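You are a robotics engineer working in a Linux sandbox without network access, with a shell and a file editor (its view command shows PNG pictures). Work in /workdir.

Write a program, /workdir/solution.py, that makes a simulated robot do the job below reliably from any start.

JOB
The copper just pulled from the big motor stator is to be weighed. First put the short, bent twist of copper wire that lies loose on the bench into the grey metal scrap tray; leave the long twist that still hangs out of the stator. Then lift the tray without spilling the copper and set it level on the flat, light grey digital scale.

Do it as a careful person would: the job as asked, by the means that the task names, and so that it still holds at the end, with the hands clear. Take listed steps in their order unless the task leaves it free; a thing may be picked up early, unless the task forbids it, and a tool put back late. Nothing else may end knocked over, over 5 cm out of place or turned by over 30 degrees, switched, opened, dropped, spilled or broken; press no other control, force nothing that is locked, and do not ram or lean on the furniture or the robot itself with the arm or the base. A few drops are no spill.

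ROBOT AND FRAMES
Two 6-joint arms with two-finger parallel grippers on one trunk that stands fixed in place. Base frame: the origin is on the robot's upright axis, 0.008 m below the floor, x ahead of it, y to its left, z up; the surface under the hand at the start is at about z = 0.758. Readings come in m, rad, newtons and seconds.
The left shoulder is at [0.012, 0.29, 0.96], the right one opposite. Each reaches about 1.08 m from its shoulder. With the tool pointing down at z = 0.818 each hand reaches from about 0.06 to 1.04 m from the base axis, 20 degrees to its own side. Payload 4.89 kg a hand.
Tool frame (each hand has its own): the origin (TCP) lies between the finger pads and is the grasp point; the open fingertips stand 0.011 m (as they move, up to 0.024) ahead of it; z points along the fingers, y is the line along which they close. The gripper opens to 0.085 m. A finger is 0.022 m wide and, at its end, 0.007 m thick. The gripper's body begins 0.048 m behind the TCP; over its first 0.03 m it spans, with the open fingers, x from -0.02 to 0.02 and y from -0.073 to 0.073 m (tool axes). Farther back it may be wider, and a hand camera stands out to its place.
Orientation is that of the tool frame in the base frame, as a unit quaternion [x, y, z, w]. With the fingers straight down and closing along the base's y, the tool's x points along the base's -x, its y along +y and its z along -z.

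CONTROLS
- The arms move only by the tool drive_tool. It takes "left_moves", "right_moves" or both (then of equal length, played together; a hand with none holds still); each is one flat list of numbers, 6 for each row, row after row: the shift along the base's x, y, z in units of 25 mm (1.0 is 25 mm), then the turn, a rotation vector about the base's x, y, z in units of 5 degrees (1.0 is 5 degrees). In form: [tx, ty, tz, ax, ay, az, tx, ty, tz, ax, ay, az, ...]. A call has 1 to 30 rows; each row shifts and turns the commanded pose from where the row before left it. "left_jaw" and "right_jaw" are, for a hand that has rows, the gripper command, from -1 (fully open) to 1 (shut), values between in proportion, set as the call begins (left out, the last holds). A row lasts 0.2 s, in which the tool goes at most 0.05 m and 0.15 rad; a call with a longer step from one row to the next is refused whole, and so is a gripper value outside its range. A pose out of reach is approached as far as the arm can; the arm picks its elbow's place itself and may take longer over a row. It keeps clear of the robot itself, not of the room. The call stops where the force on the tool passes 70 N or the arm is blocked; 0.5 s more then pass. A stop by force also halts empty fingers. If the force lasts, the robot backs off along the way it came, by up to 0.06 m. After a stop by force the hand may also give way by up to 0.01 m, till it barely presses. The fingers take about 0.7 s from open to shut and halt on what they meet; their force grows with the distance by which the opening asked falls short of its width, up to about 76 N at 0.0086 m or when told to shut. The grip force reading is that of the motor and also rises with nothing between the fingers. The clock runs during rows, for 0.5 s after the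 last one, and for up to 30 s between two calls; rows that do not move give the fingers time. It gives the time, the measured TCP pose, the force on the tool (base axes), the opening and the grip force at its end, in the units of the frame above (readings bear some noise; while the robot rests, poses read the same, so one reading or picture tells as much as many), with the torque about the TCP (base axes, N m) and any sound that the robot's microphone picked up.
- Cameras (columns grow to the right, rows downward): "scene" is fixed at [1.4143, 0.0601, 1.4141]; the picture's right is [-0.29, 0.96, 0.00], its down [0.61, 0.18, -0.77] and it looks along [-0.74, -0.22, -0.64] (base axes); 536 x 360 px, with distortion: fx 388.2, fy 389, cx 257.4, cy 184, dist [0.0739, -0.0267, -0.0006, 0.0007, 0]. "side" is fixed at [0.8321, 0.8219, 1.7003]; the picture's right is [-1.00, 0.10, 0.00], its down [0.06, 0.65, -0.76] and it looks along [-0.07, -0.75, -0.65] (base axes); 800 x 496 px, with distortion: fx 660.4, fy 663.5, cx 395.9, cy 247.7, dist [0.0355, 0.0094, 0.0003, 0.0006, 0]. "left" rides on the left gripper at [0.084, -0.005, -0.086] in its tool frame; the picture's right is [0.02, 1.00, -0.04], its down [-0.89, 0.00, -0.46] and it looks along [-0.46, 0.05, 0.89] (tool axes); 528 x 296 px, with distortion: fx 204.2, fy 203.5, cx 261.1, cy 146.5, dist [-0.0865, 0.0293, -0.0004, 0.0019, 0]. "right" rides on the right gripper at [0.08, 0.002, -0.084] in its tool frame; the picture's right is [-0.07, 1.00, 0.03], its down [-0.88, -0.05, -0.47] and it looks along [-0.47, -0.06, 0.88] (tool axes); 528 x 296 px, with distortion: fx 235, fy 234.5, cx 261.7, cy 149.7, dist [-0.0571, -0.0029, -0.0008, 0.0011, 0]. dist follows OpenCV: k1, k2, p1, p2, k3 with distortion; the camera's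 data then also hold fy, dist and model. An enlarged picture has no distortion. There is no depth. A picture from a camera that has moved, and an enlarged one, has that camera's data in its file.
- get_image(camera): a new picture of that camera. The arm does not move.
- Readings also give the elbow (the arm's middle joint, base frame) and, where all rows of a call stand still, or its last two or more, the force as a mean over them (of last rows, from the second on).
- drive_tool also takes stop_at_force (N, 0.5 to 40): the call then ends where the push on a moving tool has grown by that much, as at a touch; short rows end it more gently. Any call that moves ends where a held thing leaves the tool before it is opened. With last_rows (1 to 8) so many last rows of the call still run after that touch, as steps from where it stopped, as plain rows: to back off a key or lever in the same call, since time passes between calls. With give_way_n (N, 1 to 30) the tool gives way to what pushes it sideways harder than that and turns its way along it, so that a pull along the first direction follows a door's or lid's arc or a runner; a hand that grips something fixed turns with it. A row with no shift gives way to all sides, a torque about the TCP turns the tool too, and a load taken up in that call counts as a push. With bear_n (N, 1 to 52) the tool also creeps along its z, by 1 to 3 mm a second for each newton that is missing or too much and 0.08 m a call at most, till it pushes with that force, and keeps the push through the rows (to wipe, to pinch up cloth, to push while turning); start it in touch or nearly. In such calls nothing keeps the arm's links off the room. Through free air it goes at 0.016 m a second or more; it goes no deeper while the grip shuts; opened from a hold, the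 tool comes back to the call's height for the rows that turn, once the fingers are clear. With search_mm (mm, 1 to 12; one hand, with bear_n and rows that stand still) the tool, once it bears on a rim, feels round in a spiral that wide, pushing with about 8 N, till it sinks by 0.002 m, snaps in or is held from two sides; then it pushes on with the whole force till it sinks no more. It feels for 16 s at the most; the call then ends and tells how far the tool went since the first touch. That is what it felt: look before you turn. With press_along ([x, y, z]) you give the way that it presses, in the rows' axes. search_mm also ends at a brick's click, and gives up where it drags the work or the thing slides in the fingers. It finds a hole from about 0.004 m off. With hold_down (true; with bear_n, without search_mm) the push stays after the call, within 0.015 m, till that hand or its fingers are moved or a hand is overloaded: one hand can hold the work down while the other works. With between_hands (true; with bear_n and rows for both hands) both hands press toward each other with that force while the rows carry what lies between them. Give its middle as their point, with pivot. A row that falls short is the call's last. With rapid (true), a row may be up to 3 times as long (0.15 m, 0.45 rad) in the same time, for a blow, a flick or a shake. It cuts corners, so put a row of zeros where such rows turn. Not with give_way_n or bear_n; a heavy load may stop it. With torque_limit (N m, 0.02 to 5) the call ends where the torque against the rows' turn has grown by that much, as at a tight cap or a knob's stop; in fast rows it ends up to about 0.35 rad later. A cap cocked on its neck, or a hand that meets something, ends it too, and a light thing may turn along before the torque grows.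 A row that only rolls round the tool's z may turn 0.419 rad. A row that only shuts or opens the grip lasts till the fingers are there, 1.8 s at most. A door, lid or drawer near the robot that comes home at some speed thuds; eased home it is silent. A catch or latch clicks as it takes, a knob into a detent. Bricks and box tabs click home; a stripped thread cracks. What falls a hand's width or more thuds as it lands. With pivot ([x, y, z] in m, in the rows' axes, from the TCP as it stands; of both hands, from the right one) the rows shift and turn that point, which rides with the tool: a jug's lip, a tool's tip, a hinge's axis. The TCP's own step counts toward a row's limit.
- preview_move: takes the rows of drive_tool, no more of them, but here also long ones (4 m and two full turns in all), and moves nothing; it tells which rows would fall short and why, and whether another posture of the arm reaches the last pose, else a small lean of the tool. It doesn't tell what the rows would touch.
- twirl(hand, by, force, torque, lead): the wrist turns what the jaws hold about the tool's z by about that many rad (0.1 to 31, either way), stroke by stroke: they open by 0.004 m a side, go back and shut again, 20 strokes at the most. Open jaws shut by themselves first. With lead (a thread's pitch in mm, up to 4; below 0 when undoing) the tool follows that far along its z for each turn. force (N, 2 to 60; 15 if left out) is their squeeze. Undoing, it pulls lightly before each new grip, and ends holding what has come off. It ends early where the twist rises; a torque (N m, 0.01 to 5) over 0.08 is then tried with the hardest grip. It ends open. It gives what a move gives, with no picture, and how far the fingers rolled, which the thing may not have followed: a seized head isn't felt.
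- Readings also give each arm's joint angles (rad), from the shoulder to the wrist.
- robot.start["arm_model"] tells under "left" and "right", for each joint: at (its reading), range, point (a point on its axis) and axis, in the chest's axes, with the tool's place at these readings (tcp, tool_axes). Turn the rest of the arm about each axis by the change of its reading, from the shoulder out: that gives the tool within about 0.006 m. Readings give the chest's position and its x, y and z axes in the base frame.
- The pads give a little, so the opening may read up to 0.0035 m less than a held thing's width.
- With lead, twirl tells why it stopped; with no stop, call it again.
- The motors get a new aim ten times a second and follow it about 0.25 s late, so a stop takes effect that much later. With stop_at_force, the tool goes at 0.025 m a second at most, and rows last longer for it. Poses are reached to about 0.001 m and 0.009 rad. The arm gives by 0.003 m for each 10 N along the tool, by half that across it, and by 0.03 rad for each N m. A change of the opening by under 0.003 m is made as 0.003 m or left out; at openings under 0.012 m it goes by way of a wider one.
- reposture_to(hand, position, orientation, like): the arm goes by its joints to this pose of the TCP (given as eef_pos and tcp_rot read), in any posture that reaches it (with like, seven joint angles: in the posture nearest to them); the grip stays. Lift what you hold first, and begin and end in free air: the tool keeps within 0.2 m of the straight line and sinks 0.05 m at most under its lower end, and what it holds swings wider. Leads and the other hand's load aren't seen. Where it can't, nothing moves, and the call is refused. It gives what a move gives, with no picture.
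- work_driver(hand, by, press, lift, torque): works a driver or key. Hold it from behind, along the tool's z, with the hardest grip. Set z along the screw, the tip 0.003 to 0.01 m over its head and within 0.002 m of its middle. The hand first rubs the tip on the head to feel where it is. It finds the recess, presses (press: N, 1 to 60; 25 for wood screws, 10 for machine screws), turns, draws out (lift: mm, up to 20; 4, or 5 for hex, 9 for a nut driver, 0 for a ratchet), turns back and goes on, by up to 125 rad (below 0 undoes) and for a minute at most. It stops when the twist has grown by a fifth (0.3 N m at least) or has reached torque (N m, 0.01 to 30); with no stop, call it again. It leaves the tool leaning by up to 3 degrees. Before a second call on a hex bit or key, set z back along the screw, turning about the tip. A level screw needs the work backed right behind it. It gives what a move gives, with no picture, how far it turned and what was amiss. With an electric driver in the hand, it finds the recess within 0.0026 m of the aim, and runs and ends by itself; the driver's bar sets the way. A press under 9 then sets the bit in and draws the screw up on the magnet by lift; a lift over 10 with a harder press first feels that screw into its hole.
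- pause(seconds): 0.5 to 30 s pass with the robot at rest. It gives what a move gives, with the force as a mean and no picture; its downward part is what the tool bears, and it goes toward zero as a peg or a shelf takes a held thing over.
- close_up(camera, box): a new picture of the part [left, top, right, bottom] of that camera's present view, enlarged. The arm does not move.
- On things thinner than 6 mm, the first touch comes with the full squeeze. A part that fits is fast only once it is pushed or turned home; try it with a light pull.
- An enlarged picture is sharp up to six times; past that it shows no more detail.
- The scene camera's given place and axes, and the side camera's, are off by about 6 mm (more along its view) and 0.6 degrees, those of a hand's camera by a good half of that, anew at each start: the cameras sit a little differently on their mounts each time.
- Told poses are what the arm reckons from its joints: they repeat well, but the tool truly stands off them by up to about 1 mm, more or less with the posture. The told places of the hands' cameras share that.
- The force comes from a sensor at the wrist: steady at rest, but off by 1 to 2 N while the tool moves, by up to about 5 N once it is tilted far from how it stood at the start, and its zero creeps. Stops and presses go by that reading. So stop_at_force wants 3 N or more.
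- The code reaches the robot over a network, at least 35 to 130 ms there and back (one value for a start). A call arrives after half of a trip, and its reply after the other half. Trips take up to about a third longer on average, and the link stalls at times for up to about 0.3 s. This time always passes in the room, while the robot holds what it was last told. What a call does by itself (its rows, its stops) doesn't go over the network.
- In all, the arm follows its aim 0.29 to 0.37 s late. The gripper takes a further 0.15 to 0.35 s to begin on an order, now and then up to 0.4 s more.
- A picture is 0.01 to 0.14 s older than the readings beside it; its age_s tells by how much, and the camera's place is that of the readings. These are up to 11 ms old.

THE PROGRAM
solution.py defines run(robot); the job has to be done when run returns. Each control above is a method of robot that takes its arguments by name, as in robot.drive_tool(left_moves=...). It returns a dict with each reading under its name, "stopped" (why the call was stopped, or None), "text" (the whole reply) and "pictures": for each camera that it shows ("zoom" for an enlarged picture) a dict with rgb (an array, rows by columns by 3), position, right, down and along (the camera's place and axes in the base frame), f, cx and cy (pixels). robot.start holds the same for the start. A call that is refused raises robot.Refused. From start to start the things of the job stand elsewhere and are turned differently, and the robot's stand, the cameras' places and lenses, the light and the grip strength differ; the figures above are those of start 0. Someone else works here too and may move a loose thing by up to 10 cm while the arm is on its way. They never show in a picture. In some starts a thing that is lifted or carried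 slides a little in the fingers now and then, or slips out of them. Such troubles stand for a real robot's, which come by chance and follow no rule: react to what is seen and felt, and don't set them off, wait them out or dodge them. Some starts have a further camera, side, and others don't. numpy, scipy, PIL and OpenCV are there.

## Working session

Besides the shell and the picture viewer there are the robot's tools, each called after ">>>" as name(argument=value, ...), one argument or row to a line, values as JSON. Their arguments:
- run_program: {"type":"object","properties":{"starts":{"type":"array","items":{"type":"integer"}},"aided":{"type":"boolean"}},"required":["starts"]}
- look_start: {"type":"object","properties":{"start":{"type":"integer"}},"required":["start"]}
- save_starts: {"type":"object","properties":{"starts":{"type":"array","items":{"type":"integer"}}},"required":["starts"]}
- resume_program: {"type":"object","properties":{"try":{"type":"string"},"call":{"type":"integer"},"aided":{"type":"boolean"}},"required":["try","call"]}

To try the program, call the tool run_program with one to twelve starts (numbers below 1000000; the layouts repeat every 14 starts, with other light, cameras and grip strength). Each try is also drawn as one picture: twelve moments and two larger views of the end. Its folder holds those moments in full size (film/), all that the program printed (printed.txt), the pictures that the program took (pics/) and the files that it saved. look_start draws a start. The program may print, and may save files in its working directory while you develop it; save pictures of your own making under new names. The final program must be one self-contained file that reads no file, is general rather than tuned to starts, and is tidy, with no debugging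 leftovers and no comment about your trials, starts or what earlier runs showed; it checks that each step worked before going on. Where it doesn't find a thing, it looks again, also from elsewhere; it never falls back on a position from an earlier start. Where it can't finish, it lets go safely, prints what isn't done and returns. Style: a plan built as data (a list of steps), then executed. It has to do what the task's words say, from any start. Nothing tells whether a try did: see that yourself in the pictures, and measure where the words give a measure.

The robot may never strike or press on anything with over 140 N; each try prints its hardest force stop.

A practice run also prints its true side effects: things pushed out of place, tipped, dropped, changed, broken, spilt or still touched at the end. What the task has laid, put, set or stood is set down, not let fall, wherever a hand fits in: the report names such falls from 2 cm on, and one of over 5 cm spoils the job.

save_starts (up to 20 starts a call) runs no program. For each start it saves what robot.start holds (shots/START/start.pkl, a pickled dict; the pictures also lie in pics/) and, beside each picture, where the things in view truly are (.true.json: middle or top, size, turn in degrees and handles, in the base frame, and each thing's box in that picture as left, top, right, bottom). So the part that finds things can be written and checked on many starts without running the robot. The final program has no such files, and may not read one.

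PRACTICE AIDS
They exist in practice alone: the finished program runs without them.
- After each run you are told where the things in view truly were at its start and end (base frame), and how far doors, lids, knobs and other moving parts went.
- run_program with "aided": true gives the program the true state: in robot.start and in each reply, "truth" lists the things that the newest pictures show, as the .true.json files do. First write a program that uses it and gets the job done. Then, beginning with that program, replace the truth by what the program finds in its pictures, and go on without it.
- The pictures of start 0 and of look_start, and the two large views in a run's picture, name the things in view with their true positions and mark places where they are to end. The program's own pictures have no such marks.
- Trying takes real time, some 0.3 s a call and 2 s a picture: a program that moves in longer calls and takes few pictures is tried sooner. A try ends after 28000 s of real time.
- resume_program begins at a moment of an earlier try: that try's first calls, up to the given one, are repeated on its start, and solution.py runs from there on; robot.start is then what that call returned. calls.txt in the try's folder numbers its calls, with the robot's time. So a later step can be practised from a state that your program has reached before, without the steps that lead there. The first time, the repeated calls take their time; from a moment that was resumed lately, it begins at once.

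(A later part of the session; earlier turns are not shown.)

>>> run_program(
  starts=[0,6],
  aided=true,
)

```text
start 0: the program ran to its end; ended at 208 s after 157 calls; force stops 0; side effects: none; picture: runs/016_start0/film.png
truly, at the start (base frame, m): pulled copper coil middle [0.865, -0.352, 0.766]; copper scrap tray top [0.955, -0.086, 0.76], turned -137.0 degrees; copper scrap tray middle [0.955, -0.086, 0.785], turned -137.0 degrees; scrap scale pan top [0.585, -0.365, 0.776], turned -46.0 degrees; scrap scale middle [0.572, -0.378, 0.767], turned -46.0 degrees; scrap scale tare button middle [0.549, -0.477, 0.777], slid to -0.0 (shut 0.0, open 0.002); steel bar middle [0.758, -0.395, 0.763], turned -59.0 degrees; half drawn copper coil middle [0.819, -0.542, 0.793]; flat screwdriver middle [0.591, -0.542, 0.77], turned 16.0 degrees; burnt copper coil middle [1.041, -0.484, 1.017]; burnt copper coil middle [1.023, -0.559, 1.004]; 21 mm shim ring middle [0.568, -0.647, 0.759], turned -93.0 degrees; burnt copper coil middle [1.001, -0.602, 0.955]; motor stator middle [1.031, -0.526, 0.967], turned -108.0 degrees; burnt copper coil middle [1.053, -0.433, 0.981]; press lever middle [0.316, -0.603, 0.937], turned to -0.0 degrees (shut 0.0, open 100.0)
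truly, at the end (base frame, m): pulled copper coil middle [0.598, -0.318, 0.787]; copper scrap tray top [0.593, -0.333, 0.778], turned 169.0 degrees; copper scrap tray middle [0.593, -0.333, 0.803], turned 169.0 degrees; scrap scale pan top [0.585, -0.365, 0.776], turned -46.0 degrees; press lever middle [0.316, -0.603, 0.937], turned to -0.0 degrees (shut 0.0, open 100.0)
truly, parts that move: scrap scale tare button slides from 0 (shut) to 2 (open) mm: -0 at the start, -0 to -0 on the way, -0 at the end; press lever turns from 0 (shut) to 100 (open) degrees: -0 at the start, -0 to -0 on the way, -0 at the end
Done: the twist is in the tray, and the tray is level on the scale.

start 6: the program ran to its end; ended at 270 s after 197 calls; force stops 0; side effects: none; picture: runs/016_start6/film.png
truly, at the start (base frame, m): pulled copper coil middle [0.904, 0.363, 0.753]; copper scrap tray top [0.773, 0.612, 0.746], turned -91.0 degrees; copper scrap tray middle [0.773, 0.612, 0.772], turned -91.0 degrees; scrap scale pan top [0.722, 0.146, 0.762], turned -2.0 degrees; press lever middle [0.709, -0.207, 0.923], turned to -0.0 degrees (shut 0.0, open 100.0)
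truly, at the end (base frame, m): pulled copper coil middle [0.698, 0.178, 0.774]; copper scrap tray top [0.704, 0.171, 0.764], turned -145.0 degrees; copper scrap tray middle [0.704, 0.171, 0.79], turned -145.0 degrees; scrap scale pan top [0.722, 0.146, 0.762], turned -2.0 degrees; press lever middle [0.709, -0.207, 0.923], turned to -0.0 degrees (shut 0.0, open 100.0)
truly, parts that move: press lever turns from 0 (shut) to 100 (open) degrees: -0 at the start, -0 to -0 on the way, -0 at the end; scrap scale tare button slides from 0 (shut) to 2 (open) mm: -0 at the start, -0 to -0 on the way, -0 at the end
carry it over the scale: the left hand did not get there (stopped in row 3 (left hand): the force on the tool changed by as much as was asked; the commanded pose now lies on the row's line, as far along as the tool got)
Done: the twist is in the tray, and the tray is level on the scale.
```

```bash
cd /workdir && ls . dev runs | head -100 && wc -l dev/p*.py && cat dev/mk.sh && cat dev/p0_head.py dev/p1_vision.py
```

```text
.:
dev
pics
runs
shots
solution.py
start0

dev:
a.png
b.png
common.py
data.pkl
e1.py
exp_base.py
fake.py
final.py
lib0.py
log.txt
m1.py
mk.sh
p0_head.py
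p1_vision.py
p2_arm.py
p3_plan.py
p4_aided.py
p4_job.py
p5_dev.py
plancheck.py
right.png
scene.png
side.png
sol_plan.py
t.py
v1.py
v2.py
v3.py
v4.py
v5.py
vcommon.py

runs:
002_start0
003_start0
004_start0
005_start0
006_start10
006_start11
006_start3
007_start0
007_start10
007_start11
007_start3
008_start10
009_start10
010_start1
010_start12
010_start13
010_start2
010_start24
010_start25
010_start4
010_start5
010_start6
010_start7
010_start8
010_start9
011_start6
012_start6
013_start6
014_start6
015_start6
016_start0
016_start6
  198 dev/p0_head.py
  299 dev/p1_vision.py
  156 dev/p2_arm.py
  242 dev/p3_plan.py
  111 dev/p4_aided.py
  415 dev/p4_job.py
   53 dev/p5_dev.py
   33 dev/plancheck.py
 1507 total
cd /workdir/dev; cat p0_head.py p1_vision.py p2_arm.py p3_plan.py p4_job.py > final.py
if [ "$1" = final ]; then cp final.py ../solution.py; else cat final.py p5_dev.py > ../solution.py; fi
cd ..; python3 -c "import solution"
"""Put the loose copper twist into the scrap tray, then set the tray level on the scale.

The job is the list PLAN at the end of this file. Things are found by fitting their shapes to
camera pictures, and heights are confirmed by touch. Lengths are in m, angles in rad.
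"""
import collections
import contextlib
import copy
import itertools
from dataclasses import dataclass
from typing import Callable

import cv2
import numpy as np
from scipy import ndimage
from scipy.optimize import least_squares
from scipy.spatial.transform import Rotation

UP = np.array([0.0, 0.0, 1.0])

# The things, each in its own frame.
TRAY_SIZE = (0.340, 0.250, 0.055)       # between the middles of its walls, and its height
TRAY_FLOOR = 0.003
SCALE_SIZE = (0.220, 0.170, 0.018)      # its x points from the pan towards the display
PAN_MIDDLE = np.array([-0.018, 0.0, 0.018])
PAN_REACH = 0.070                       # from the pan's middle to its border
BUTTON_MIDDLE = np.array([0.086, 0.055, 0.019])
BUTTON_RADIUS = 0.009
MOUTH_RADIUS = 0.146                    # the stator's open end
STATOR_RADIUS = 0.172                   # over its fins
STATOR_LENGTH = 0.36
TWIST_RADIUS = 0.009
TWIST_CURVE = 0.001 * np.array([        # its middle line, about its centre of mass
    (-47, -50), (-58, -30), (-61, -10), (-54, 9), (-41, 20), (-24, 24), (-6, 18),
    (11, 7), (29, -3), (48, -7), (65, -3), (77, 8), (79, 21)])
TWIST_SHARE = 0.16                      # its part of the loaded tray's weight

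# The robot and its workplace.
BENCH_GUESS = 0.75                      # only where the search for the bench's height begins
HIGH = 1.23                             # a hand this high is above everything on the bench
PLATE_HALF = (0.150, 0.555)             # the robot's shoulder plate, which is at the tray's height
JAW_OPEN = 0.085
ROW_SHIFT, ROW_TURN, MAX_ROWS = 0.025, np.radians(5), 30


class Setback(Exception):
    """A step did not go as planned; it may be tried again."""


# ---------------------------------------------------------------- geometry

def norm(v):
    return np.linalg.norm(v, axis=-1)


def unit(v):
    return v / np.maximum(norm(v), 1e-9)[..., None]


def dot(a, b):
    return np.sum(a * b, axis=-1)


def heading(angle):
    """The level unit vector at this angle from the base's x."""
    return np.stack([np.cos(angle), np.sin(angle), np.zeros_like(angle, float)], -1)


def wrap(angle, period=2 * np.pi):
    return (angle + period / 2) % period - period / 2


def turn(rotvec):
    return Rotation.from_rotvec(rotvec).as_matrix()


def frame(z, x):
    """Axes with this z and with their x as near to the given one as it can be."""
    z = unit(z)
    y = unit(np.cross(z, x))
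    return np.stack([np.cross(y, z), y, np.broadcast_to(z, y.shape)], -1)


def box_distance(points, half):
    """Signed distance from a box about the origin, negative inside."""
    over = np.abs(points) - half
    return norm(np.maximum(over, 0)) + np.minimum(over.max(-1), 0)


def resample(line, count):
    """Evenly spaced points along a polyline."""
    arc = np.r_[0, np.cumsum(norm(np.diff(line, axis=0)))]
    at = np.linspace(0, arc[-1], count)
    return np.stack([np.interp(at, arc, column) for column in np.transpose(line)], -1)


@dataclass
class Pose:
    """A place p and axes R (columns) in the base frame, or a stack of such poses."""
    p: np.ndarray
    R: np.ndarray

    @staticmethod
    def level(p, yaw):
        return Pose(np.asarray(p, float), frame(UP, heading(yaw)))

    @staticmethod
    def stack(poses):
        return Pose(np.concatenate([pose.p.reshape(-1, 3) for pose in poses]),
                    np.concatenate([pose.R.reshape(-1, 3, 3) for pose in poses]))

    @property
    def yaw(self):
        return np.arctan2(self.R[..., 1, 0], self.R[..., 0, 0])

    @property
    def tilt(self):
        return np.arccos(np.clip(self.R[..., 2, 2], -1, 1))

    def __getitem__(self, index):
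        return Pose(self.p[index], self.R[index])

    def __matmul__(self, other):
        return Pose(self.p + (self.R @ other.p[..., None])[..., 0], self.R @ other.R)

    def inverse(self):
        back = np.swapaxes(self.R, -1, -2)
        return Pose(-(back @ self.p[..., None])[..., 0], back)

    def shifted(self, by):
        return Pose(self.p + by, self.R)

    def backed(self, by):
        """This tool pose, drawn back along the fingers."""
        return self.shifted(-by * self.R[..., 2])

    def to_base(self, points):
        return np.atleast_2d(points) @ np.swapaxes(self.R, -1, -2) + self.p[..., None, :]

    def to_local(self, points):
        return (np.atleast_2d(points) - self.p[..., None, :]) @ self.R


def straight(poses, step=0.03, angle=0.1):
    """The poses after the first on straight ways through the given ones, at most a step apart."""
    parts = []
    for a, b in zip(poses, poses[1:]):
        swing = Rotation.from_matrix(b.R @ a.R.T).as_rotvec()
        count = int(np.ceil(max(norm(b.p - a.p) / step, norm(swing) / angle, 1)))
        share = np.arange(1, count + 1)[:, None] / count
        parts.append(Pose(a.p + share * (b.p - a.p), turn(share * swing) @ a.R))
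    return Pose.stack(parts)


@dataclass
class Thing:
    """A thing as it was seen: the pose of its foot, its size over the usual one, and the fit."""
    pose: Pose
    growth: np.ndarray
    score: float

    def at(self, points):
        return self.pose.to_base(points * self.growth)


def stator_distance(stator, points):
    """Distance from the stator, whose frame lies under its mouth with x pointing out of it."""
    local = stator.pose.to_local(points)
    radial = np.hypot(local[..., 1], local[..., 2] - STATOR_RADIUS)
    axial = local[..., 0] + STATOR_LENGTH / 2
    body = box_distance(np.stack([axial, radial], -1), (STATOR_LENGTH / 2, STATOR_RADIUS))
    fittings = box_distance(np.stack([axial, local[..., 1], local[..., 2] - 0.29], -1),
                            (STATOR_LENGTH / 2 - 0.03, 0.23, 0.13))
    return np.minimum(body, fittings)


def footprint_distance(thing, size, points):
    """Distance, seen from above, from a box of this size; negative inside it."""
    return box_distance(thing.pose.to_local(points)[..., :2], (size * thing.growth)[:2] / 2)


def wall_distance(tray, points):
    """Distance from the tray's walls."""
    above = np.maximum(tray.pose.to_local(points)[..., 2] - TRAY_SIZE[2], 0)
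    return np.hypot(footprint_distance(tray, TRAY_SIZE, points), above)


def rim_of(size, count=60):
    """Points round the top of a box that stands on the origin."""
    corners = np.array([(1, 1, 2), (-1, 1, 2), (-1, -1, 2), (1, -1, 2), (1, 1, 2)]) / 2 * size
    return np.concatenate([np.linspace(a, b, count // 4, endpoint=False)
                           for a, b in zip(corners, corners[1:])])


TWIST_LINE = np.c_[resample(TWIST_CURVE, 45), np.full(45, TWIST_RADIUS)]
TWIST_WAIST = 20                        # pinched at this point of that line, it does not roll


# ---------------------------------------------------------------- seeing

LIGHT, WARMTH, REDNESS = range(3)       # a picture's tones: log brightness, red/blue and red/green


def blur(image, sigma):
    return cv2.GaussianBlur(np.float32(image), (0, 0), sigma)


def known_mean(values, axis):
    """The mean of those values that are not NaN, or zero where there is none."""
    return np.nansum(values, axis) / np.maximum(np.isfinite(values).sum(axis), 1)


def known_blur(image, sigma):
    return blur(np.nan_to_num(image), sigma) / (blur(np.isfinite(image), sigma) + 1e-6)


def camera_of(picture):
    return Pose(np.array(picture["position"], float),
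                np.transpose([picture[axis] for axis in ("right", "down", "along")]))


class View:
    """A picture and its camera. What the robot, given as balls, hides in it is NaN."""

    def __init__(self, picture, centres, radii):
        self.camera = camera_of(picture)
        self.f, self.middle = picture["f"], np.array([picture["cx"], picture["cy"]])
        red, green, blue = np.moveaxis(np.log(blur(picture["rgb"], 0.7) + 12), -1, 0)
        self.tones = np.dstack([(red + green + blue) / 3, red - blue, red - green])
        rows, columns = np.mgrid[2:red.shape[0] + 2:4, 2:red.shape[1] + 2:4]
        rays = unit(np.dstack([columns, rows, np.full(rows.shape, self.f)]) - (*self.middle, 0))
        centres = self.camera.to_local(centres)
        apart = norm(centres) > radii + 0.01
        centres, radii = centres[apart], radii[apart]
        hidden = (rays @ centres.T > np.sqrt(dot(centres, centres) - radii ** 2)).any(-1)
        self.tones[hidden.repeat(4, 0).repeat(4, 1)[:red.shape[0], :red.shape[1]]] = np.nan

    def pixels(self, points):
        local = (points - self.camera.p) @ self.camera.R
        return self.middle + self.f * local[..., :2] / np.maximum(local[..., 2:], 1e-3)

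    def read(self, pixels):
        return cv2.remap(self.tones, np.float32(np.clip(pixels, -9, 9999)), None, cv2.INTER_LINEAR,
                         borderValue=(np.nan,) * 3)

    def at(self, points):
        """The tones at a table of points."""
        return self.read(self.pixels(points))

    def behind(self, points):
        """This view without what a thing with these corners hides."""
        hull = cv2.convexHull(np.int32(np.clip(self.pixels(points), -9999, 9999).reshape(-1, 2)))
        hidden = cv2.fillConvexPoly(np.zeros(self.tones.shape[:2], np.uint8), hull, 1)
        view = copy.deepcopy(self)
        view.tones[ndimage.binary_dilation(hidden, iterations=2)] = np.nan
        return view


class Plane:
    """A level square of cells, on which pictures are laid out and shapes are searched for."""

    def __init__(self, middle, reach, cell):
        steps = np.arange(-reach, reach, cell)
        self.cell = cell
        self.points = middle + np.dstack([*np.meshgrid(steps, steps), np.zeros(2 * steps.shape)])

    def mean_over(self, image, shape):
        """For each cell, the image's mean over these points put there."""
        cells = np.round(shape[:, :2] / self.cell).astype(int)
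        half = np.abs(cells).max()
        kernel = np.zeros((2 * half + 1, 2 * half + 1), np.float32)
        np.add.at(kernel, (cells[:, 1] + half, cells[:, 0] + half), 1 / len(cells))
        return cv2.filter2D(np.float32(image), -1, kernel, borderType=cv2.BORDER_CONSTANT)

    def edges(self, tones):
        """Edge strength up to 1, as the cosine and sine of twice the edge's direction."""
        down, across = np.gradient(tones[..., :2] * (1, 1.5), axis=(0, 1))
        field = np.dstack([(down ** 2 - across ** 2).sum(-1), (-2 * down * across).sum(-1)])
        return field / (norm(field)[..., None] + 0.05 ** 2)

    def peaks(self, scores, count):
        """(layer, place, score) of the best cells in a stack of scores, some way apart."""
        best = np.max(scores, 0)
        rows, columns = np.nonzero(best == ndimage.maximum_filter(best, int(0.05 / self.cell)))
        order = np.argsort(-best[rows, columns])[:count]
        return [(np.argmax(scores[:, row, column]), self.points[row, column], best[row, column])
                for row, column in zip(rows[order], columns[order])]


def find_box(views, size, near, reach):
    """Level poses, the likeliest first, of a grey box of this size that stands near a point."""
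    plane = Plane(near + size[2] * UP, reach + size[0] * 0.7, 0.004)
    tones = np.array([view.at(plane.points) for view in views])
    edges = blur(known_mean([plane.edges(layer) for layer in tones], 0), 0.8)
    warmth = known_mean([layer - known_blur(layer, 40) for layer in tones[..., WARMTH]], 0)
    greyness, roughness = np.tanh(-warmth / 0.08), norm(edges)
    rim = rim_of(size, 240)
    face = np.concatenate([rim * share for share in np.arange(0.3, 0.9, 0.05)])
    yaws, scores = np.radians(np.arange(0, 180, 4)), []
    for yaw in yaws:
        turned = Pose.level((0, 0, 0), yaw)
        along = edges @ heading(2 * yaw)[:2]
        sides = [plane.mean_over(sign * along, side)
                 for sign, side in zip((1, -1, 1, -1), np.split(turned.to_base(rim), 4))]
        scores.append(np.mean(np.sort(sides, 0)[:3], 0)
                      + plane.mean_over(0.3 * greyness - 0.5 * roughness, turned.to_base(face)))
    return [Thing(Pose.level(place - size[2] * UP, yaws[layer]), np.ones(3), score)
            for layer, place, score in plane.peaks(np.array(scores), 3)]


def edge_marks(view, pieces, reach):
    """For short straight pieces (pairs of points): where the picture shows an edge beside each
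    within this reach, the direction across it, pixels to the metre, and the edge's clearness."""
    ends = view.pixels(pieces)
    along = ends[:, 1] - ends[:, 0]
    across = unit(along[:, ::-1] * (1, -1))
    zoom = view.f / norm(pieces[:, 0] - view.camera.p)
    pitch = np.maximum(0.0006 * zoom, 0.4)[:, None]
    offsets = np.arange(-50, 51) * pitch
    profile = np.mean([view.read((ends[:, 0] + share * along)[:, None]
                                 + offsets[..., None] * across[:, None])
                       for share in np.linspace(0, 1, 9)], 0)[..., :2] * (1, 1.5)
    step, ridge = (ndimage.gaussian_filter1d(profile - known_mean(profile, 1)[:, None], 2.2, 1, order)
                   * 2.2 ** order for order in (1, 2))
    energy = np.sqrt(dot(step, step) + 3 * np.minimum(ridge[..., LIGHT], 0) ** 2)
    seen = np.isfinite(energy[:, 50])
    energy = np.nan_to_num(energy)
    crests = (energy == ndimage.maximum_filter1d(energy, 5, 1)) * energy ** 2 / (energy ** 2 + 0.03 ** 2)
    crests *= np.exp(-0.5 * (offsets / np.maximum(reach * zoom, 1.2)[:, None]) ** 2)
    shift = np.take_along_axis(offsets, crests.argmax(1)[:, None], 1)
    return (ends.mean(1) + shift * across, across, zoom, np.where(seen, crests.max(1), np.nan))


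def fit_outline(views, outline, spread):
    """The parameters, of about this spread, that lay outline(parameters) on the views' edges,
    and for each view and piece how clear the edge there is (NaN where it is hidden)."""
    def marks_at(x, reach):
        pieces = outline(x * spread)
        return [edge_marks(view, pieces, reach) for view in views]

    def promise(x, reach):
        return sum(np.nansum(marks[3]) for marks in marks_at(x, reach)) - 0.3 * x @ x

    def misses(x, marks, reach):
        pieces = outline(x * spread)
        parts = [x]
        for view, (found, across, zoom, clearness) in zip(views, marks):
            miss = dot(view.pixels(pieces).mean(1) - found, across) / (zoom * reach + 1)
            parts.append(2 * np.nan_to_num(clearness) * np.arctan(2 * miss))
        return np.concatenate(parts)

    def refined(x):
        for reach in (0.008, 0.005, 0.003, 0.002):
            x = least_squares(misses, x, args=(marks_at(x, reach), reach), max_nfev=8).x
        return x

    spread = np.array(spread)
    guesses = np.random.default_rng(0).normal(size=(60, len(spread))) * (spread > 0)
    guesses = [np.zeros(len(spread))] + sorted(guesses, key=lambda x: -promise(x, 0.005))[:3]
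    best = max(map(refined, guesses), key=lambda x: promise(x, 0.002))
    return best * spread, np.array([marks[3] for marks in marks_at(best, 0.003)])


def pieces_of(*loops):
    return np.concatenate([np.stack([loop, np.roll(loop, -1, 0)], 1) for loop in loops])


def mouth_ring(radius, count=36):
    """Points round the stator's axis, in the plane of its mouth."""
    angles = np.linspace(0, 2 * np.pi, count, endpoint=False)
    return np.roll(radius * heading(angles), 1, 1) + STATOR_RADIUS * UP


TRAY_RIM = pieces_of(rim_of(TRAY_SIZE, 28))
TRAY_EDGES = np.concatenate([TRAY_RIM, TRAY_RIM * (1, 1, 0.02)])
SCALE_EDGES = pieces_of(rim_of(SCALE_SIZE, 32)).reshape(4, 8, 2, 3)[:, 1:-1].reshape(-1, 2, 3)


def nudged(pose, about, change):
    """The pose shifted by change[:3] and turned by change[3:6] about a point."""
    return Pose(about + change[:3], turn(change[3:6])) @ pose.shifted(-about)


def fit_score(clearness):
    """From 0 to 1, how clear the edges are that should show; lower where few of them do."""
    return known_mean(clearness, 0).sum() / (np.isfinite(clearness).any(0).sum() + 2)


def edge_score(views, pieces):
    return fit_score(np.array([edge_marks(view, pieces, 0.005)[3] for view in views]))


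def fit_thing(views, thing, edges, rise, tilt=0.0, shift=0.01, growth=0.0, about=None):
    """The thing, changed by about these amounts so that its edges lie on those in the views."""
    def changed(change, score=0.0):
        pose = nudged(thing.pose, thing.pose.p if about is None else about, change)
        return Thing(pose, thing.growth * (1 + change[6]), score)

    spread = (shift, shift, rise, tilt, tilt, 4 * shift, growth)
    change, clearness = fit_outline(views, lambda change: changed(change).at(edges), spread)
    return changed(change, fit_score(clearness))


def true_camera(view, pieces):
    """Where the camera of this view truly is, by edges whose places are known; or None."""
    def camera(change):
        return nudged(view.camera, view.camera.p, change)

    change, clearness = fit_outline(
        [view], lambda change: (view.camera @ camera(change).inverse()).to_base(pieces),
        (0.006,) * 3 + (0.009,) * 3)
    return camera(change) if fit_score(clearness) > 0.5 and np.nansum(clearness) > 15 else None


def button_darkness(views, scale):
    """How much darker than its surroundings the place of the scale's tare button looks."""
    rings = heading(np.linspace(0, 2 * np.pi, 24)) * np.array([[[0.005]], [[0.016]]])
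    light = np.array([view.at(scale.at(BUTTON_MIDDLE + rings))[..., LIGHT] for view in views])
    return np.median(known_mean(light[:, 1] - light[:, 0], 0))


def facing_right(views, scale):
    """The scale, turned round if the views show its tare button at the other end."""
    turned = Thing(scale.pose @ Pose.level((0, 0, 0), np.pi), scale.growth, scale.score)
    return turned if button_darkness(views, turned) > button_darkness(views, scale) + 0.05 else scale


def copper_on(plane, views):
    """From 0 to 1, how much redder than what lies round it each cell is."""
    layers = []
    for view in views:
        redness = view.at(plane.points)[..., REDNESS]
        filled = np.where(np.isfinite(redness), redness, known_blur(redness, 0.02 / plane.cell))
        ground = ndimage.grey_opening(blur(filled, 0.002 / plane.cell), int(0.05 / plane.cell))
        layers.append(np.clip((redness - ground - 0.06) / 0.2, 0, 1))
    return known_mean(layers, 0)


def find_twist(views, near, reach):
    """The place near a point where the copper best matches the short twist, either side up."""
    along = unit(np.gradient(TWIST_LINE, axis=0))
    aside = 0.019 * np.cross(UP, along)
    beyond = np.linspace(0.015, 0.04, 12)[:, None]
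    border = np.concatenate([TWIST_LINE + aside, TWIST_LINE - aside,
                             TWIST_LINE[0] - beyond * along[0], TWIST_LINE[-1] + beyond * along[-1]])
    options = list(itertools.product(np.radians(np.arange(0, 360, 8)), (1, -1)))
    for cell in (0.003, 0.001):
        plane = Plane(near + TWIST_RADIUS * UP, reach + 0.12, cell)
        copper = copper_on(plane, views)
        shapes = [Thing(Pose.level((0, 0, 0), yaw), np.array([1, side, 1]), 0) for yaw, side in options]
        scores = [plane.mean_over(blur(copper, 0.004 / cell), shape.at(TWIST_LINE))
                  - plane.mean_over(copper, shape.at(border)) for shape in shapes]
        layer, place, score = plane.peaks(np.array(scores), 1)[0]
        (yaw, side), near, reach = options[layer], place - TWIST_RADIUS * UP, 0.01
        options = [(yaw + change, side) for change in np.radians(np.arange(-6, 6.1, 1.5))]
    return Thing(Pose.level(near, yaw), np.array([1, side, 1]), score)


def find_stator(views, near, reach, yaws):
    """The stator, by the dark ring of its open end. The smaller the reach, the finer the search."""
    plane = Plane(near, reach, reach / 24)
    places, band = plane.points.reshape(-1, 1, 3), 0.003 + plane.cell / 2
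    rings = np.concatenate([mouth_ring(MOUTH_RADIUS + out, 24) for out in (-band, band)])
    scores = np.zeros((len(yaws), len(places)))
    for view in views:
        usual = np.nanmedian(view.tones[..., LIGHT])
        towards = unit(view.camera.p - places[:, 0] - STATOR_RADIUS * UP)
        for score, yaw in zip(scores, yaws):
            light = view.at(places + Pose.level((0, 0, 0), yaw).to_base(rings))[..., LIGHT]
            inside, outside = np.split(light, 2, 1)
            match = np.tanh(3 * (outside - inside)) + band / 0.015 * np.tanh(usual - 0.3 - inside)
            score += np.clip(4 * towards @ heading(yaw) - 0.6, 0, 1) * np.nan_to_num(match).mean(1)
    layer, place, score = plane.peaks(scores.reshape(-1, *plane.points.shape[:2]), 1)[0]
    return Thing(Pose.level(place, yaws[layer]), np.ones(3), score / len(views))


def copper_in(views, tray):
    """Points, one for each 9 square mm, of the copper that shows inside the tray."""
    plane = Plane(tray.pose.p + (TRAY_FLOOR + TWIST_RADIUS) * UP, 0.25, 0.003)
    return plane.points[(copper_on(plane, views) > 0.7) & (footprint_distance(tray, TRAY_SIZE, plane.points) < 0)]


def find_clutter(views, scale):
    """Points of what lies round the scale and is much redder or greener than the bench."""
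    plane = Plane(scale.at(PAN_MIDDLE)[0], 0.3, 0.003)
    beside = footprint_distance(scale, SCALE_SIZE, plane.points)
    coloured = np.zeros(beside.shape, bool)
    for view in views:
        redness = view.at(plane.points)[..., REDNESS]
        known = redness[np.isfinite(redness) & (beside < 0.08)]
        if len(known):
            grey, wood = np.percentile(known, (15, 80))
            coloured |= (redness < grey - 0.4) | (redness > wood + 0.25)
    solid = ndimage.binary_opening(coloured & (beside > 0), np.ones((3, 3)))
    return plane.points[solid & ~ndimage.binary_erosion(solid)]
```

```bash
cd /workdir && cat dev/p2_arm.py dev/p3_plan.py
```

```text
# ---------------------------------------------------------------- the arms

def fingertip(opening):
    """How far the fingertips stand ahead of the TCP at this opening."""
    return 0.024 - 0.013 * (opening / JAW_OPEN) ** 2.6


def hand_balls(opening):
    """The hand as balls (x, y, z, radius) in the tool frame."""
    tip, side = fingertip(opening), opening / 2
    balls = [(0, 0, -0.075, 0.03), (0.085, 0, -0.1, 0.024)]
    balls += [(0, 0, -back, 0.043) for back in (0.125, 0.16, 0.2)]
    for sign in (-1, 1):
        balls += [(x, sign * (side + 0.004), tip - back, 0.007)
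                  for x in (-0.006, 0.006) for back in (0.005, 0.014, 0.023, 0.032)]
        balls += [(0, sign * (side + 0.016), tip - 0.05, 0.021),
                  (0, sign * (side / 2 + 0.035), tip - 0.07, 0.025), (0, sign * 0.05, -0.075, 0.024)]
        balls += [(-0.04, sign * 0.012, -back, 0.016) for back in (0.096, 0.114)]
    return np.array(balls)


class Arm:
    """One arm: its readings, its geometry and its moves."""

    def __init__(self, robot, side):
        self.robot, self.side, self.reply = robot, side, robot.start
        model = robot.start["arm_model"][side]
        joints, across = np.array(model["point"]), np.array(model["axis"][1])
        self.base = joints[0] + robot.start["chest position"]
        self.offset = (joints[5] - joints[0]) @ across
        self.upper, self.fore = norm(joints[3] - joints[0]), norm(joints[4] - joints[3])
        self.wrist, self.hand = np.abs(np.dot(model["axis"][5:], model["tcp"] - joints[5]))
        self.roll_limit = model["range"][6][1] - 0.12
        self.camera = self.pose.inverse() @ camera_of(robot.start["pictures"][side])
        self.aim = self.pose                # the commanded pose, from which the next rows count

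    def read(self, name):
        return np.array(self.reply[f"{self.side}_{name}"], float)

    @property
    def pose(self):
        return Pose(self.read("eef_pos"), Rotation.from_quat(self.read("tcp_rot")).as_matrix())

    @property
    def opening(self):
        return float(self.read("gripper_width"))

    def posture(self, p, z):
        """For the tool at p pointing along z: the joint centres, the wrist's axis, spare reach."""
        wrist = p - self.hand * z
        away = wrist - self.base
        flat = np.maximum(norm(away[..., :2]), abs(self.offset))
        out = heading(np.arctan2(away[..., 1], away[..., 0]) - np.arcsin(self.offset / flat))
        across = np.cross(UP, out)
        axis = unit(np.cross(z, across))
        knuckle = wrist - self.wrist * axis
        span = knuckle - self.offset * across - self.base
        length = norm(span)[..., None]
        along = (length ** 2 + self.upper ** 2 - self.fore ** 2) / (2 * length)
        rise = np.sqrt(np.maximum(self.upper ** 2 - along ** 2, 0))
        elbow = self.base + along * unit(span) + rise * np.cross(unit(span), across)
        chain = [self.base + self.offset * across, elbow + self.offset * across, elbow,
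                 self.base + span, knuckle, wrist]
        spare = np.minimum(self.upper + self.fore - 0.012 - length[..., 0], dot(span, out) - 0.12)
        return chain, axis, np.minimum(spare, 0.8 - np.abs(dot(z, across)))

    def roll(self, pose):
        """The last joint's angle at this pose."""
        back, z = -pose.R[..., 0], pose.R[..., 2]
        axis = self.posture(pose.p, z)[1]
        return np.arctan2(dot(back, np.cross(z, axis)), dot(back, axis))

    def reaches(self, pose, margin=0.0):
        spare = self.posture(pose.p, pose.R[..., 2])[2]
        return (spare > margin) & (np.abs(self.roll(pose)) < self.roll_limit)

    def balls(self, pose, opening):
        """Centres and radii of balls that cover the hand and the arm at this pose."""
        hand = hand_balls(opening)
        chain = self.posture(pose.p, pose.R[..., 2])[0]
        links = [a + share * (b - a) for a, b, count in zip(chain, chain[1:], (8, 3, 8, 3, 3))
                 for share in np.linspace(0, 1, count)]
        centres = np.concatenate([pose.to_base(hand[:, :3]), np.stack(links, -2)], -2)
        return centres, np.r_[hand[:, 3], np.full(len(links), 0.065)]

    def swing(self, goal, inward=0.0, upward=0.0):
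        """A way to the goal round the shoulder, bowed in and up, that keeps the roll in range."""
        ends = []
        for pose in (self.aim, goal):
            x, y, _ = pose.p - self.base
            ends.append(np.r_[np.arctan2(y, x), np.hypot(x, y), pose.p[2], self.roll(pose),
                              pose.R[:, 2]])
        change = np.abs(ends[1] - ends[0])
        length = change[0] * max(ends[0][1], ends[1][1]) + norm(change[1:3]) + 2 * (inward + upward)
        count = int(max(length / 0.035, (change[0] + change[3] + norm(change[4:])) / 0.12)) + 2
        way = np.linspace(*ends, count)
        bow = np.sqrt(np.abs(np.sin(np.linspace(0, np.pi, count))))[:, None]
        p = (self.base * (1, 1, 0) + heading(way[:, 0]) * (way[:, 1:2] - inward * bow)
             + UP * (way[:, 2:3] + upward * bow))
        z, roll = unit(way[:, 4:]), way[:, 3:4]
        axis = self.posture(p, z)[1]
        poses = Pose(p, frame(z, -axis * np.cos(roll) - np.cross(z, axis) * np.sin(roll)))
        return straight([poses[i] for i in range(count)], 0.045, 0.14)

    def rows(self, way):
        poses = Pose.stack([self.aim, way])
        swings = Rotation.from_matrix(poses.R[1:] @ np.swapaxes(poses.R[:-1], 1, 2)).as_rotvec()
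        rows = np.c_[np.diff(poses.p, axis=0) / ROW_SHIFT, swings / ROW_TURN]
        return {f"{self.side}_moves": rows.ravel().tolist()}

    def allows(self, way):
        """Whether the robot itself finds this way in reach and clear of its own body."""
        count = len(way.p)
        picks = np.unique(np.linspace(0, count - 1, min(count, MAX_ROWS)).round().astype(int))
        return "fall short" not in self.robot.preview_move(**self.rows(way[picks]))["text"]

    def drive(self, way, **options):
        """Go through these poses; returns why the move was stopped, or None."""
        for first in range(0, len(way.p), MAX_ROWS):
            part = way[first:first + MAX_ROWS]
            self.reply = self.robot.drive_tool(**self.rows(part), **options)
            if self.reply["stopped"]:
                self.aim = self.pose
                return self.reply["stopped"]
            self.aim = part[-1]
        return None

    def follow(self, way, **options):
        """Go through these poses, where nothing is expected in the way."""
        stopped = self.drive(way, **options)
        if stopped or norm(self.pose.p - self.aim.p) > 0.015:
            self.aim = self.pose
            raise Setback(f"the {self.side} hand did not get there ({stopped or 'it fell short'})")

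    def move(self, *poses, step=0.03, **options):
        self.follow(straight([self.aim, *poses], step), **options)

    def settle(self, goal):
        """In free air: go to the goal, counting from where the hand truly is."""
        self.aim = self.pose
        self.move(goal, step=0.02)

    def feel(self, goal, force, step=0.002):
        """Creep towards the goal; returns whether something was touched on the way."""
        return self.drive(straight([self.aim, goal], step), stop_at_force=force) is not None

    def set_jaws(self, opening):
        jaw = float(np.clip(1 - 2 * opening / JAW_OPEN, -1, 1))
        self.drive(Pose.stack([self.aim] * 3), **{f"{self.side}_jaw": jaw})

    def load(self):
        """The downward force on the hand, at rest."""
        self.reply = self.robot.pause(seconds=0.5)
        return -self.read("wrist_force")[2]


# ---------------------------------------------------------------- choosing poses and ways

TWIST_OPENING, WALL_OPENING = 0.042, 0.036
HOVER, WALL_HOVER = 0.07, 0.08          # the last look is taken this far back from a grip
PRY = 0.043                             # how far the tray levers the jaws open for each rad of sag
MOST_BANK = 0.75                        # how far the weakest grip has to lean to hold it level
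CARRY = 0.042                           # the carried tray's underside above the bench
BUTTON_GAP = 0.012
GAZE = turn([0, np.radians(19), 0])     # turns the tool so that its camera looks past the fingers


def stator_gap(arm, poses, opening, stator):
    """The least room between the arm and the stator at each of these poses."""
    if stator is None:
        return np.ones(poses.p.shape[:-1])
    centres, radii = arm.balls(poses, opening)
    return (stator_distance(stator, centres) - radii).min(-1)


def wall_gap(poses, opening, tray):
    """The least room between the hand and the tray's walls at each of these poses."""
    balls = hand_balls(opening)
    return (wall_distance(tray, poses.to_base(balls[:, :3])) - balls[:, 3]).min(-1)


def safe_swing(arm, goal, stator):
    """A way through free air to the goal, or None."""
    ends = stator_gap(arm, Pose.stack([arm.aim, goal]), arm.opening, stator).min()
    for inward, upward in ((0, 0), (0.04, 0), (0.08, 0.02), (0.15, 0.04), (0.25, 0.08)):
        way = arm.swing(goal, inward, upward)
        gap = stator_gap(arm, way, arm.opening, stator).min()
        if arm.reaches(way, -0.008).all() and gap > min(0.04, ends - 0.004) and arm.allows(way):
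            return way
    return None


def viewpoints(arm, target, distance, towards, lowest, stator):
    """Hand poses, best first, whose camera sees the target past the fingers from about there."""
    tilt, around, roll, far = (grid.ravel() for grid in np.meshgrid(
        np.radians([2, 12, 22, 32, 42, 52, 62]), np.radians(np.arange(0, 360, 20)),
        np.radians(np.arange(0, 360, 30)), [1, 1.2, 1.5]))
    outward = heading(around) * np.sin(tilt)[:, None] + UP * np.cos(tilt)[:, None]
    axes = frame(-outward, heading(roll)) @ GAZE
    poses = Pose(target + outward * (distance * far)[:, None] - axes @ arm.camera.p, axes)
    cost = (np.arccos(np.clip(outward @ unit(towards), -1, 1)) + 0.8 * far
            + 0.1 * np.abs(arm.roll(poses) - arm.roll(arm.aim)) + 0.1 * np.abs(arm.roll(poses)))
    usable = np.flatnonzero(arm.reaches(poses, 0.01) & (poses.p[:, 2] > lowest))
    usable = usable[stator_gap(arm, poses[usable], JAW_OPEN, stator) > 0.05]
    return [poses[i] for i in usable[np.argsort(cost[usable])[:40:4]]]


def lookouts(arm, target):
    """Poses, best first, high up on the arm's own side, from which its camera sees the target."""
    place = np.array([0.42, 0.85 * arm.base[1], HIGH])
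    sight = unit(target - place - 0.08 * UP)
    share, roll = (grid.ravel() for grid in np.meshgrid(
        np.linspace(0, 1, 6), np.radians(np.arange(0, 360, 20))))
    axes = frame(np.outer(share, sight) - np.outer(1 - share, UP), heading(roll)) @ GAZE
    poses = Pose(np.tile(place, (len(axes), 1)), axes)
    seen = sight @ (axes @ GAZE.T)
    cost = 3 * np.abs(seen[:, 0]) + seen[:, 1] ** 2 + 0.2 * np.abs(arm.roll(poses)) - 0.5 * poses.tilt
    usable = np.flatnonzero(arm.reaches(poses, 0.02))
    return [poses[i] for i in usable[np.argsort(cost[usable])[:20:4]]]


def twist_grips(arm, twist, tray, stator, missed):
    """(cost, arm, point of its line, pose) of the ways to pinch the twist with the fingertips
    down on the bench. Points where it was missed before cost more."""
    line = twist.at(TWIST_LINE)
    shift, flip, lean, bank = (grid.ravel() for grid in np.meshgrid(
        np.arange(-10, 14), [-1, 1], np.radians(np.arange(-36, 37, 4)), np.radians([-8, 0, 8])))
    index = TWIST_WAIST + shift
    along = unit((line[index + 2] - line[index - 2]) * (1, 1, 0)) * flip[:, None]
    axes = frame(along * np.tan(lean)[:, None] + np.cross(UP, along) * np.tan(bank)[:, None] - UP,
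                 along)
    lowest = np.abs(axes[:, 2]) @ (0.011, TWIST_OPENING / 2 + 0.007, fingertip(TWIST_OPENING))
    poses = Pose(line[index], axes).backed(((lowest - TWIST_RADIUS) / -axes[:, 2, 2])[:, None])
    room = stator_gap(arm, poses, TWIST_OPENING, stator)
    walls = np.min([wall_gap(poses.backed(by), TWIST_OPENING, tray) for by in (0, 0.02, 0.04)], 0)
    cost = (0.4 * np.abs(shift) + 4 * lean ** 2 + 5 * np.abs(bank) + 0.1 * np.abs(arm.roll(poses))
            + 80 * np.maximum(0.024 - room, 0) + 120 * np.maximum(0.01 - walls, 0)
            + sum(np.exp(-((index - point) / 5) ** 2) * 1.5 for point in missed))
    usable = (arm.reaches(poses, 0.005) & arm.reaches(poses.backed(HOVER), 0.005)
              & (room > 0.006) & (walls > 0.001))
    return [(cost[i], arm, index[i], poses[i]) for i in np.flatnonzero(usable)]


def twist_lift(arm, held, height, tray, stator):
    """Poses that draw the held twist out from under the stator and raise the hand to height."""
    start = arm.aim.shifted(0.012 * UP)
    options = []
    for angle, low, high in itertools.product(np.radians(np.arange(-90, 91, 30)),
                                              np.arange(0, 0.11, 0.02), np.arange(0, 0.13, 0.04)):
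        away = heading(stator.pose.yaw + angle)
        out = start.shifted(low * away + 0.02 * UP)
        top = out.shifted(high * away + (height - out.p[2]) * UP)
        way = straight([start, out, top], 0.01)
        points = way.to_base(held)
        gaps = [stator_distance(stator, points).min(-1) - TWIST_RADIUS,
                wall_distance(tray, points).min(-1) - TWIST_RADIUS,
                stator_gap(arm, way, arm.opening, stator), wall_gap(way, arm.opening, tray)]
        squeeze = np.maximum(np.linspace(0.02, 0.04, len(way.p)) - np.array(gaps), 0) ** 2
        cost = 1000 * (squeeze.max(1) + squeeze[:, -1]).sum() + 2 * low + 0.3 * high
        options.append((cost + 10 * (not arm.reaches(way).all()), [start, out, top]))
    return min(options, key=lambda option: option[0])[1]


def twist_berth(arm, held, tray, stator):
    """The way at this height to where the held twist hangs over the middle of the tray."""
    middle = Pose.level(arm.aim.to_base(held).mean(0), 0.0)
    x, y, yaw = (grid.ravel() for grid in np.meshgrid(
        np.arange(-0.1, 0.101, 0.01), np.arange(-0.06, 0.061, 0.01),
        np.radians(np.arange(-90, 91, 15))))
    places = tray.pose.to_base(np.c_[x, y, 0 * x]) * (1, 1, 0) + middle.p * UP
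    over = Pose.level(places, yaw) @ (middle.inverse() @ arm.aim)
    down = over.shifted((tray.pose.p[2] + TWIST_RADIUS - middle.p[2]) * UP)
    inside = -footprint_distance(tray, TRAY_SIZE, over.to_base(held)).max(-1)
    usable = np.flatnonzero(arm.reaches(over, 0.005) & arm.reaches(down, 0.005) & (inside > 0.022)
                            & (wall_gap(down, TWIST_OPENING, tray) > 0.008))
    near_wall = np.sign(tray.pose.to_local(arm.base)[0, 1])
    cost = np.hypot(x, y - 0.02 * near_wall) + 0.02 * np.abs(yaw) + 3 * np.maximum(0.06 - inside, 0)
    for i in usable[np.argsort(cost[usable])[:60]]:
        for aside in (0, 0.04, 0.08):
            via = straight([arm.aim, over[i]], norm(over.p[i] - arm.aim.p) / 1.9 + 1e-6, np.pi)[0]
            way = straight([arm.aim, via.shifted(aside * stator.pose.R[:, 0]), over[i]], 0.025)
            if (stator_distance(stator, way.to_base(held)).min() > TWIST_RADIUS + 0.012
                    and stator_gap(arm, way, arm.opening, stator).min() > 0.012
                    and arm.reaches(way).all()):
                return way
    return None


def tray_room(poses, tray, stator):
    """The least room between the tray at these poses and the stator or the robot's plate."""
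    rim = poses.to_base(rim_of(TRAY_SIZE * tray.growth))
    return np.minimum(stator_distance(stator, rim), box_distance(rim[..., :2], PLATE_HALF)).min(-1)


def tray_berths(tray, scale, stator, clutter):
    """(cost, pose) of places on the pan where the tray keeps off the tare button and all else."""
    half = (TRAY_SIZE * tray.growth)[:2] / 2 + 0.002
    steps = np.arange(-0.054, 0.055, 0.003)
    offsets = np.array([(x, y, 0) for x in steps for y in steps[::2]])
    places = scale.at(PAN_MIDDLE + offsets)
    berths = []
    for yaw in np.radians(np.arange(0, 180, 5)):
        poses = Pose.level(places, np.full(len(places), yaw))
        gap = box_distance(poses.to_local(scale.at(BUTTON_MIDDLE))[:, 0, :2], half)
        clear = gap > BUTTON_RADIUS + BUTTON_GAP
        if not clear.any():
            continue
        poses = poses[clear]
        room = tray_room(poses.shifted(0.025 * UP), tray, stator)
        if len(clutter):
            room = np.minimum(room, box_distance(poses.to_local(clutter)[..., :2], half).min(-1))
        cost = norm(offsets[clear]) + 1.5 * np.maximum(0.022 - room, 0)
        best = np.argmin(cost)
        if room[best] > 0.008:
            berths += [(cost[best], Pose.level(poses.p[best], yaw + flip)) for flip in (0, np.pi)]
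    return berths


def tray_routes(start, end, tray, stator):
    """Ways for the tray from start to end, the roomiest first. Its middle stays near the straight
    line, and so over the bench."""
    share, knots = np.linspace(0, 1, 25), (0, 0.25, 0.67, 1)
    shapes = np.array(list(itertools.product(
        np.arange(-0.06, 0.061, 0.02), np.arange(-0.04, 0.041, 0.02),
        (0.1, 0.33, 0.6, 0.85), (0.45, 0.67, 0.85, 1.0))))
    bow = np.array([np.interp(share, knots, (0, *shape[:2], 0)) for shape in shapes])
    turned = np.array([np.interp(share, knots, (0, *shape[2:], 1)) for shape in shapes])
    aside = np.cross(UP, unit(end.p - start.p))
    routes = Pose.level(start.p + share[:, None] * (end.p - start.p) + bow[..., None] * aside,
                        start.yaw + wrap(end.yaw - start.yaw) * turned)
    room = tray_room(routes, tray, stator)
    cost = (100 * np.sum(np.maximum(0.04 - room, 0) ** 2, 1)
            + np.abs(shapes - (0, 0, 0.3, 0.7)) @ (1, 1, 0.03, 0.03))
    usable = np.flatnonzero(room.min(1) > min(0.012, room[0, [0, -1]].min() - 0.002))
    return routes[usable[np.argsort(cost[usable])[:40]]]


def wall_grips(tray, copper):
    """Costs and poses, in the tray's frame, of grips on its long walls near the balance point,
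    with the inner fingertip down on its floor, beside the copper."""
    copper = tray.pose.to_local(copper)
    wall, flip, shift, lean = (grid.ravel() for grid in np.meshgrid(
        [-1, 1], [-1, 1], np.arange(-0.04, 0.041, 0.01), np.radians(np.arange(-30, 31, 6))))
    along = np.outer(flip, (1.0, 0, 0))
    tips = np.c_[TWIST_SHARE * copper[:, 0].mean() + shift, wall * TRAY_SIZE[1] * tray.growth[1] / 2,
                 TRAY_FLOOR + 0.011 * np.abs(np.sin(lean))]
    poses = Pose(tips, frame(along * np.tan(lean)[:, None] - UP, along)).backed(fingertip(0))
    blocked = box_distance((copper - tips[:, None])[..., :2], (0.014, 0.022)).min(1) < 0
    usable = wall_gap(tray.pose @ poses, WALL_OPENING, tray) > 0.007
    return (0.8 * np.abs(shift) + 0.1 * lean ** 2 + 0.03 * blocked)[usable], poses[usable]


def banked(grip, bank):
    """A wall grip, in the tray's frame, once the tray's weight has levered the jaws apart so that
    the hand leans outward by this angle. The outer fingertip stays at the wall's foot."""
    wall = np.sign(grip.p[..., 1:2])
    tip = grip.backed(-fingertip(0)).p
    lean = turn(-wall * bank * np.array([1.0, 0, 0]))
    return Pose(tip, lean) @ grip.shifted(-tip - wall * np.array([0, PRY * bank / 2, 0]))


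def tray_carries(arms, tray, copper, berths, height, stator, bank):
    """Yields (arm, grip in the tray's frame, route of the tray), the best first. The hand is free
    to lean by this bank on the way."""
    costs, grips = wall_grips(tray, copper)
    start = Pose.level(np.r_[tray.pose.p[:2], height], tray.pose.yaw)

    def holds(grip):
        return [banked(grip, share * bank) for share in (0, 0.5, 1)]

    def clear(arm, poses):
        return stator_gap(arm, poses, WALL_OPENING, stator) > 0.02

    options = []
    for arm in arms:
        taken = tray.pose @ grips
        usable = np.flatnonzero(arm.reaches(taken, 0.003) & clear(arm, taken)
                                & arm.reaches(taken.backed(WALL_HOVER), 0.003))
        for number, (cost, berth) in enumerate(berths if len(usable) else []):
            cost += 0.015 * abs(wrap(berth.yaw - start.yaw))
            fits = np.all([arm.reaches(berth @ hold) for hold in holds(grips[usable])], 0)
            options += [(cost + costs[i] + 0.03 * norm(taken.p[i] - arm.base), arm, i, number)
                        for i in usable[fits]]
    routes = {}
    for _, arm, i, number in sorted(options, key=lambda option: option[0])[:1500]:
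        if number not in routes:
            berth = berths[number][1]
            end = berth.shifted((height - berth.p[2]) * UP)
            routes[number] = tray_routes(start, end, tray, stator)
        ways = [routes[number] @ hold for hold in holds(grips[i])]
        fits = np.all([arm.reaches(way).all(1) & (np.abs(np.diff(arm.roll(way))) < 1).all(1)
                       for way in ways], 0)
        for k in np.flatnonzero(fits)[:5]:
            if all(clear(arm, way[k]).all() for way in ways):
                yield arm, grips[i], routes[number][k]
                break
```

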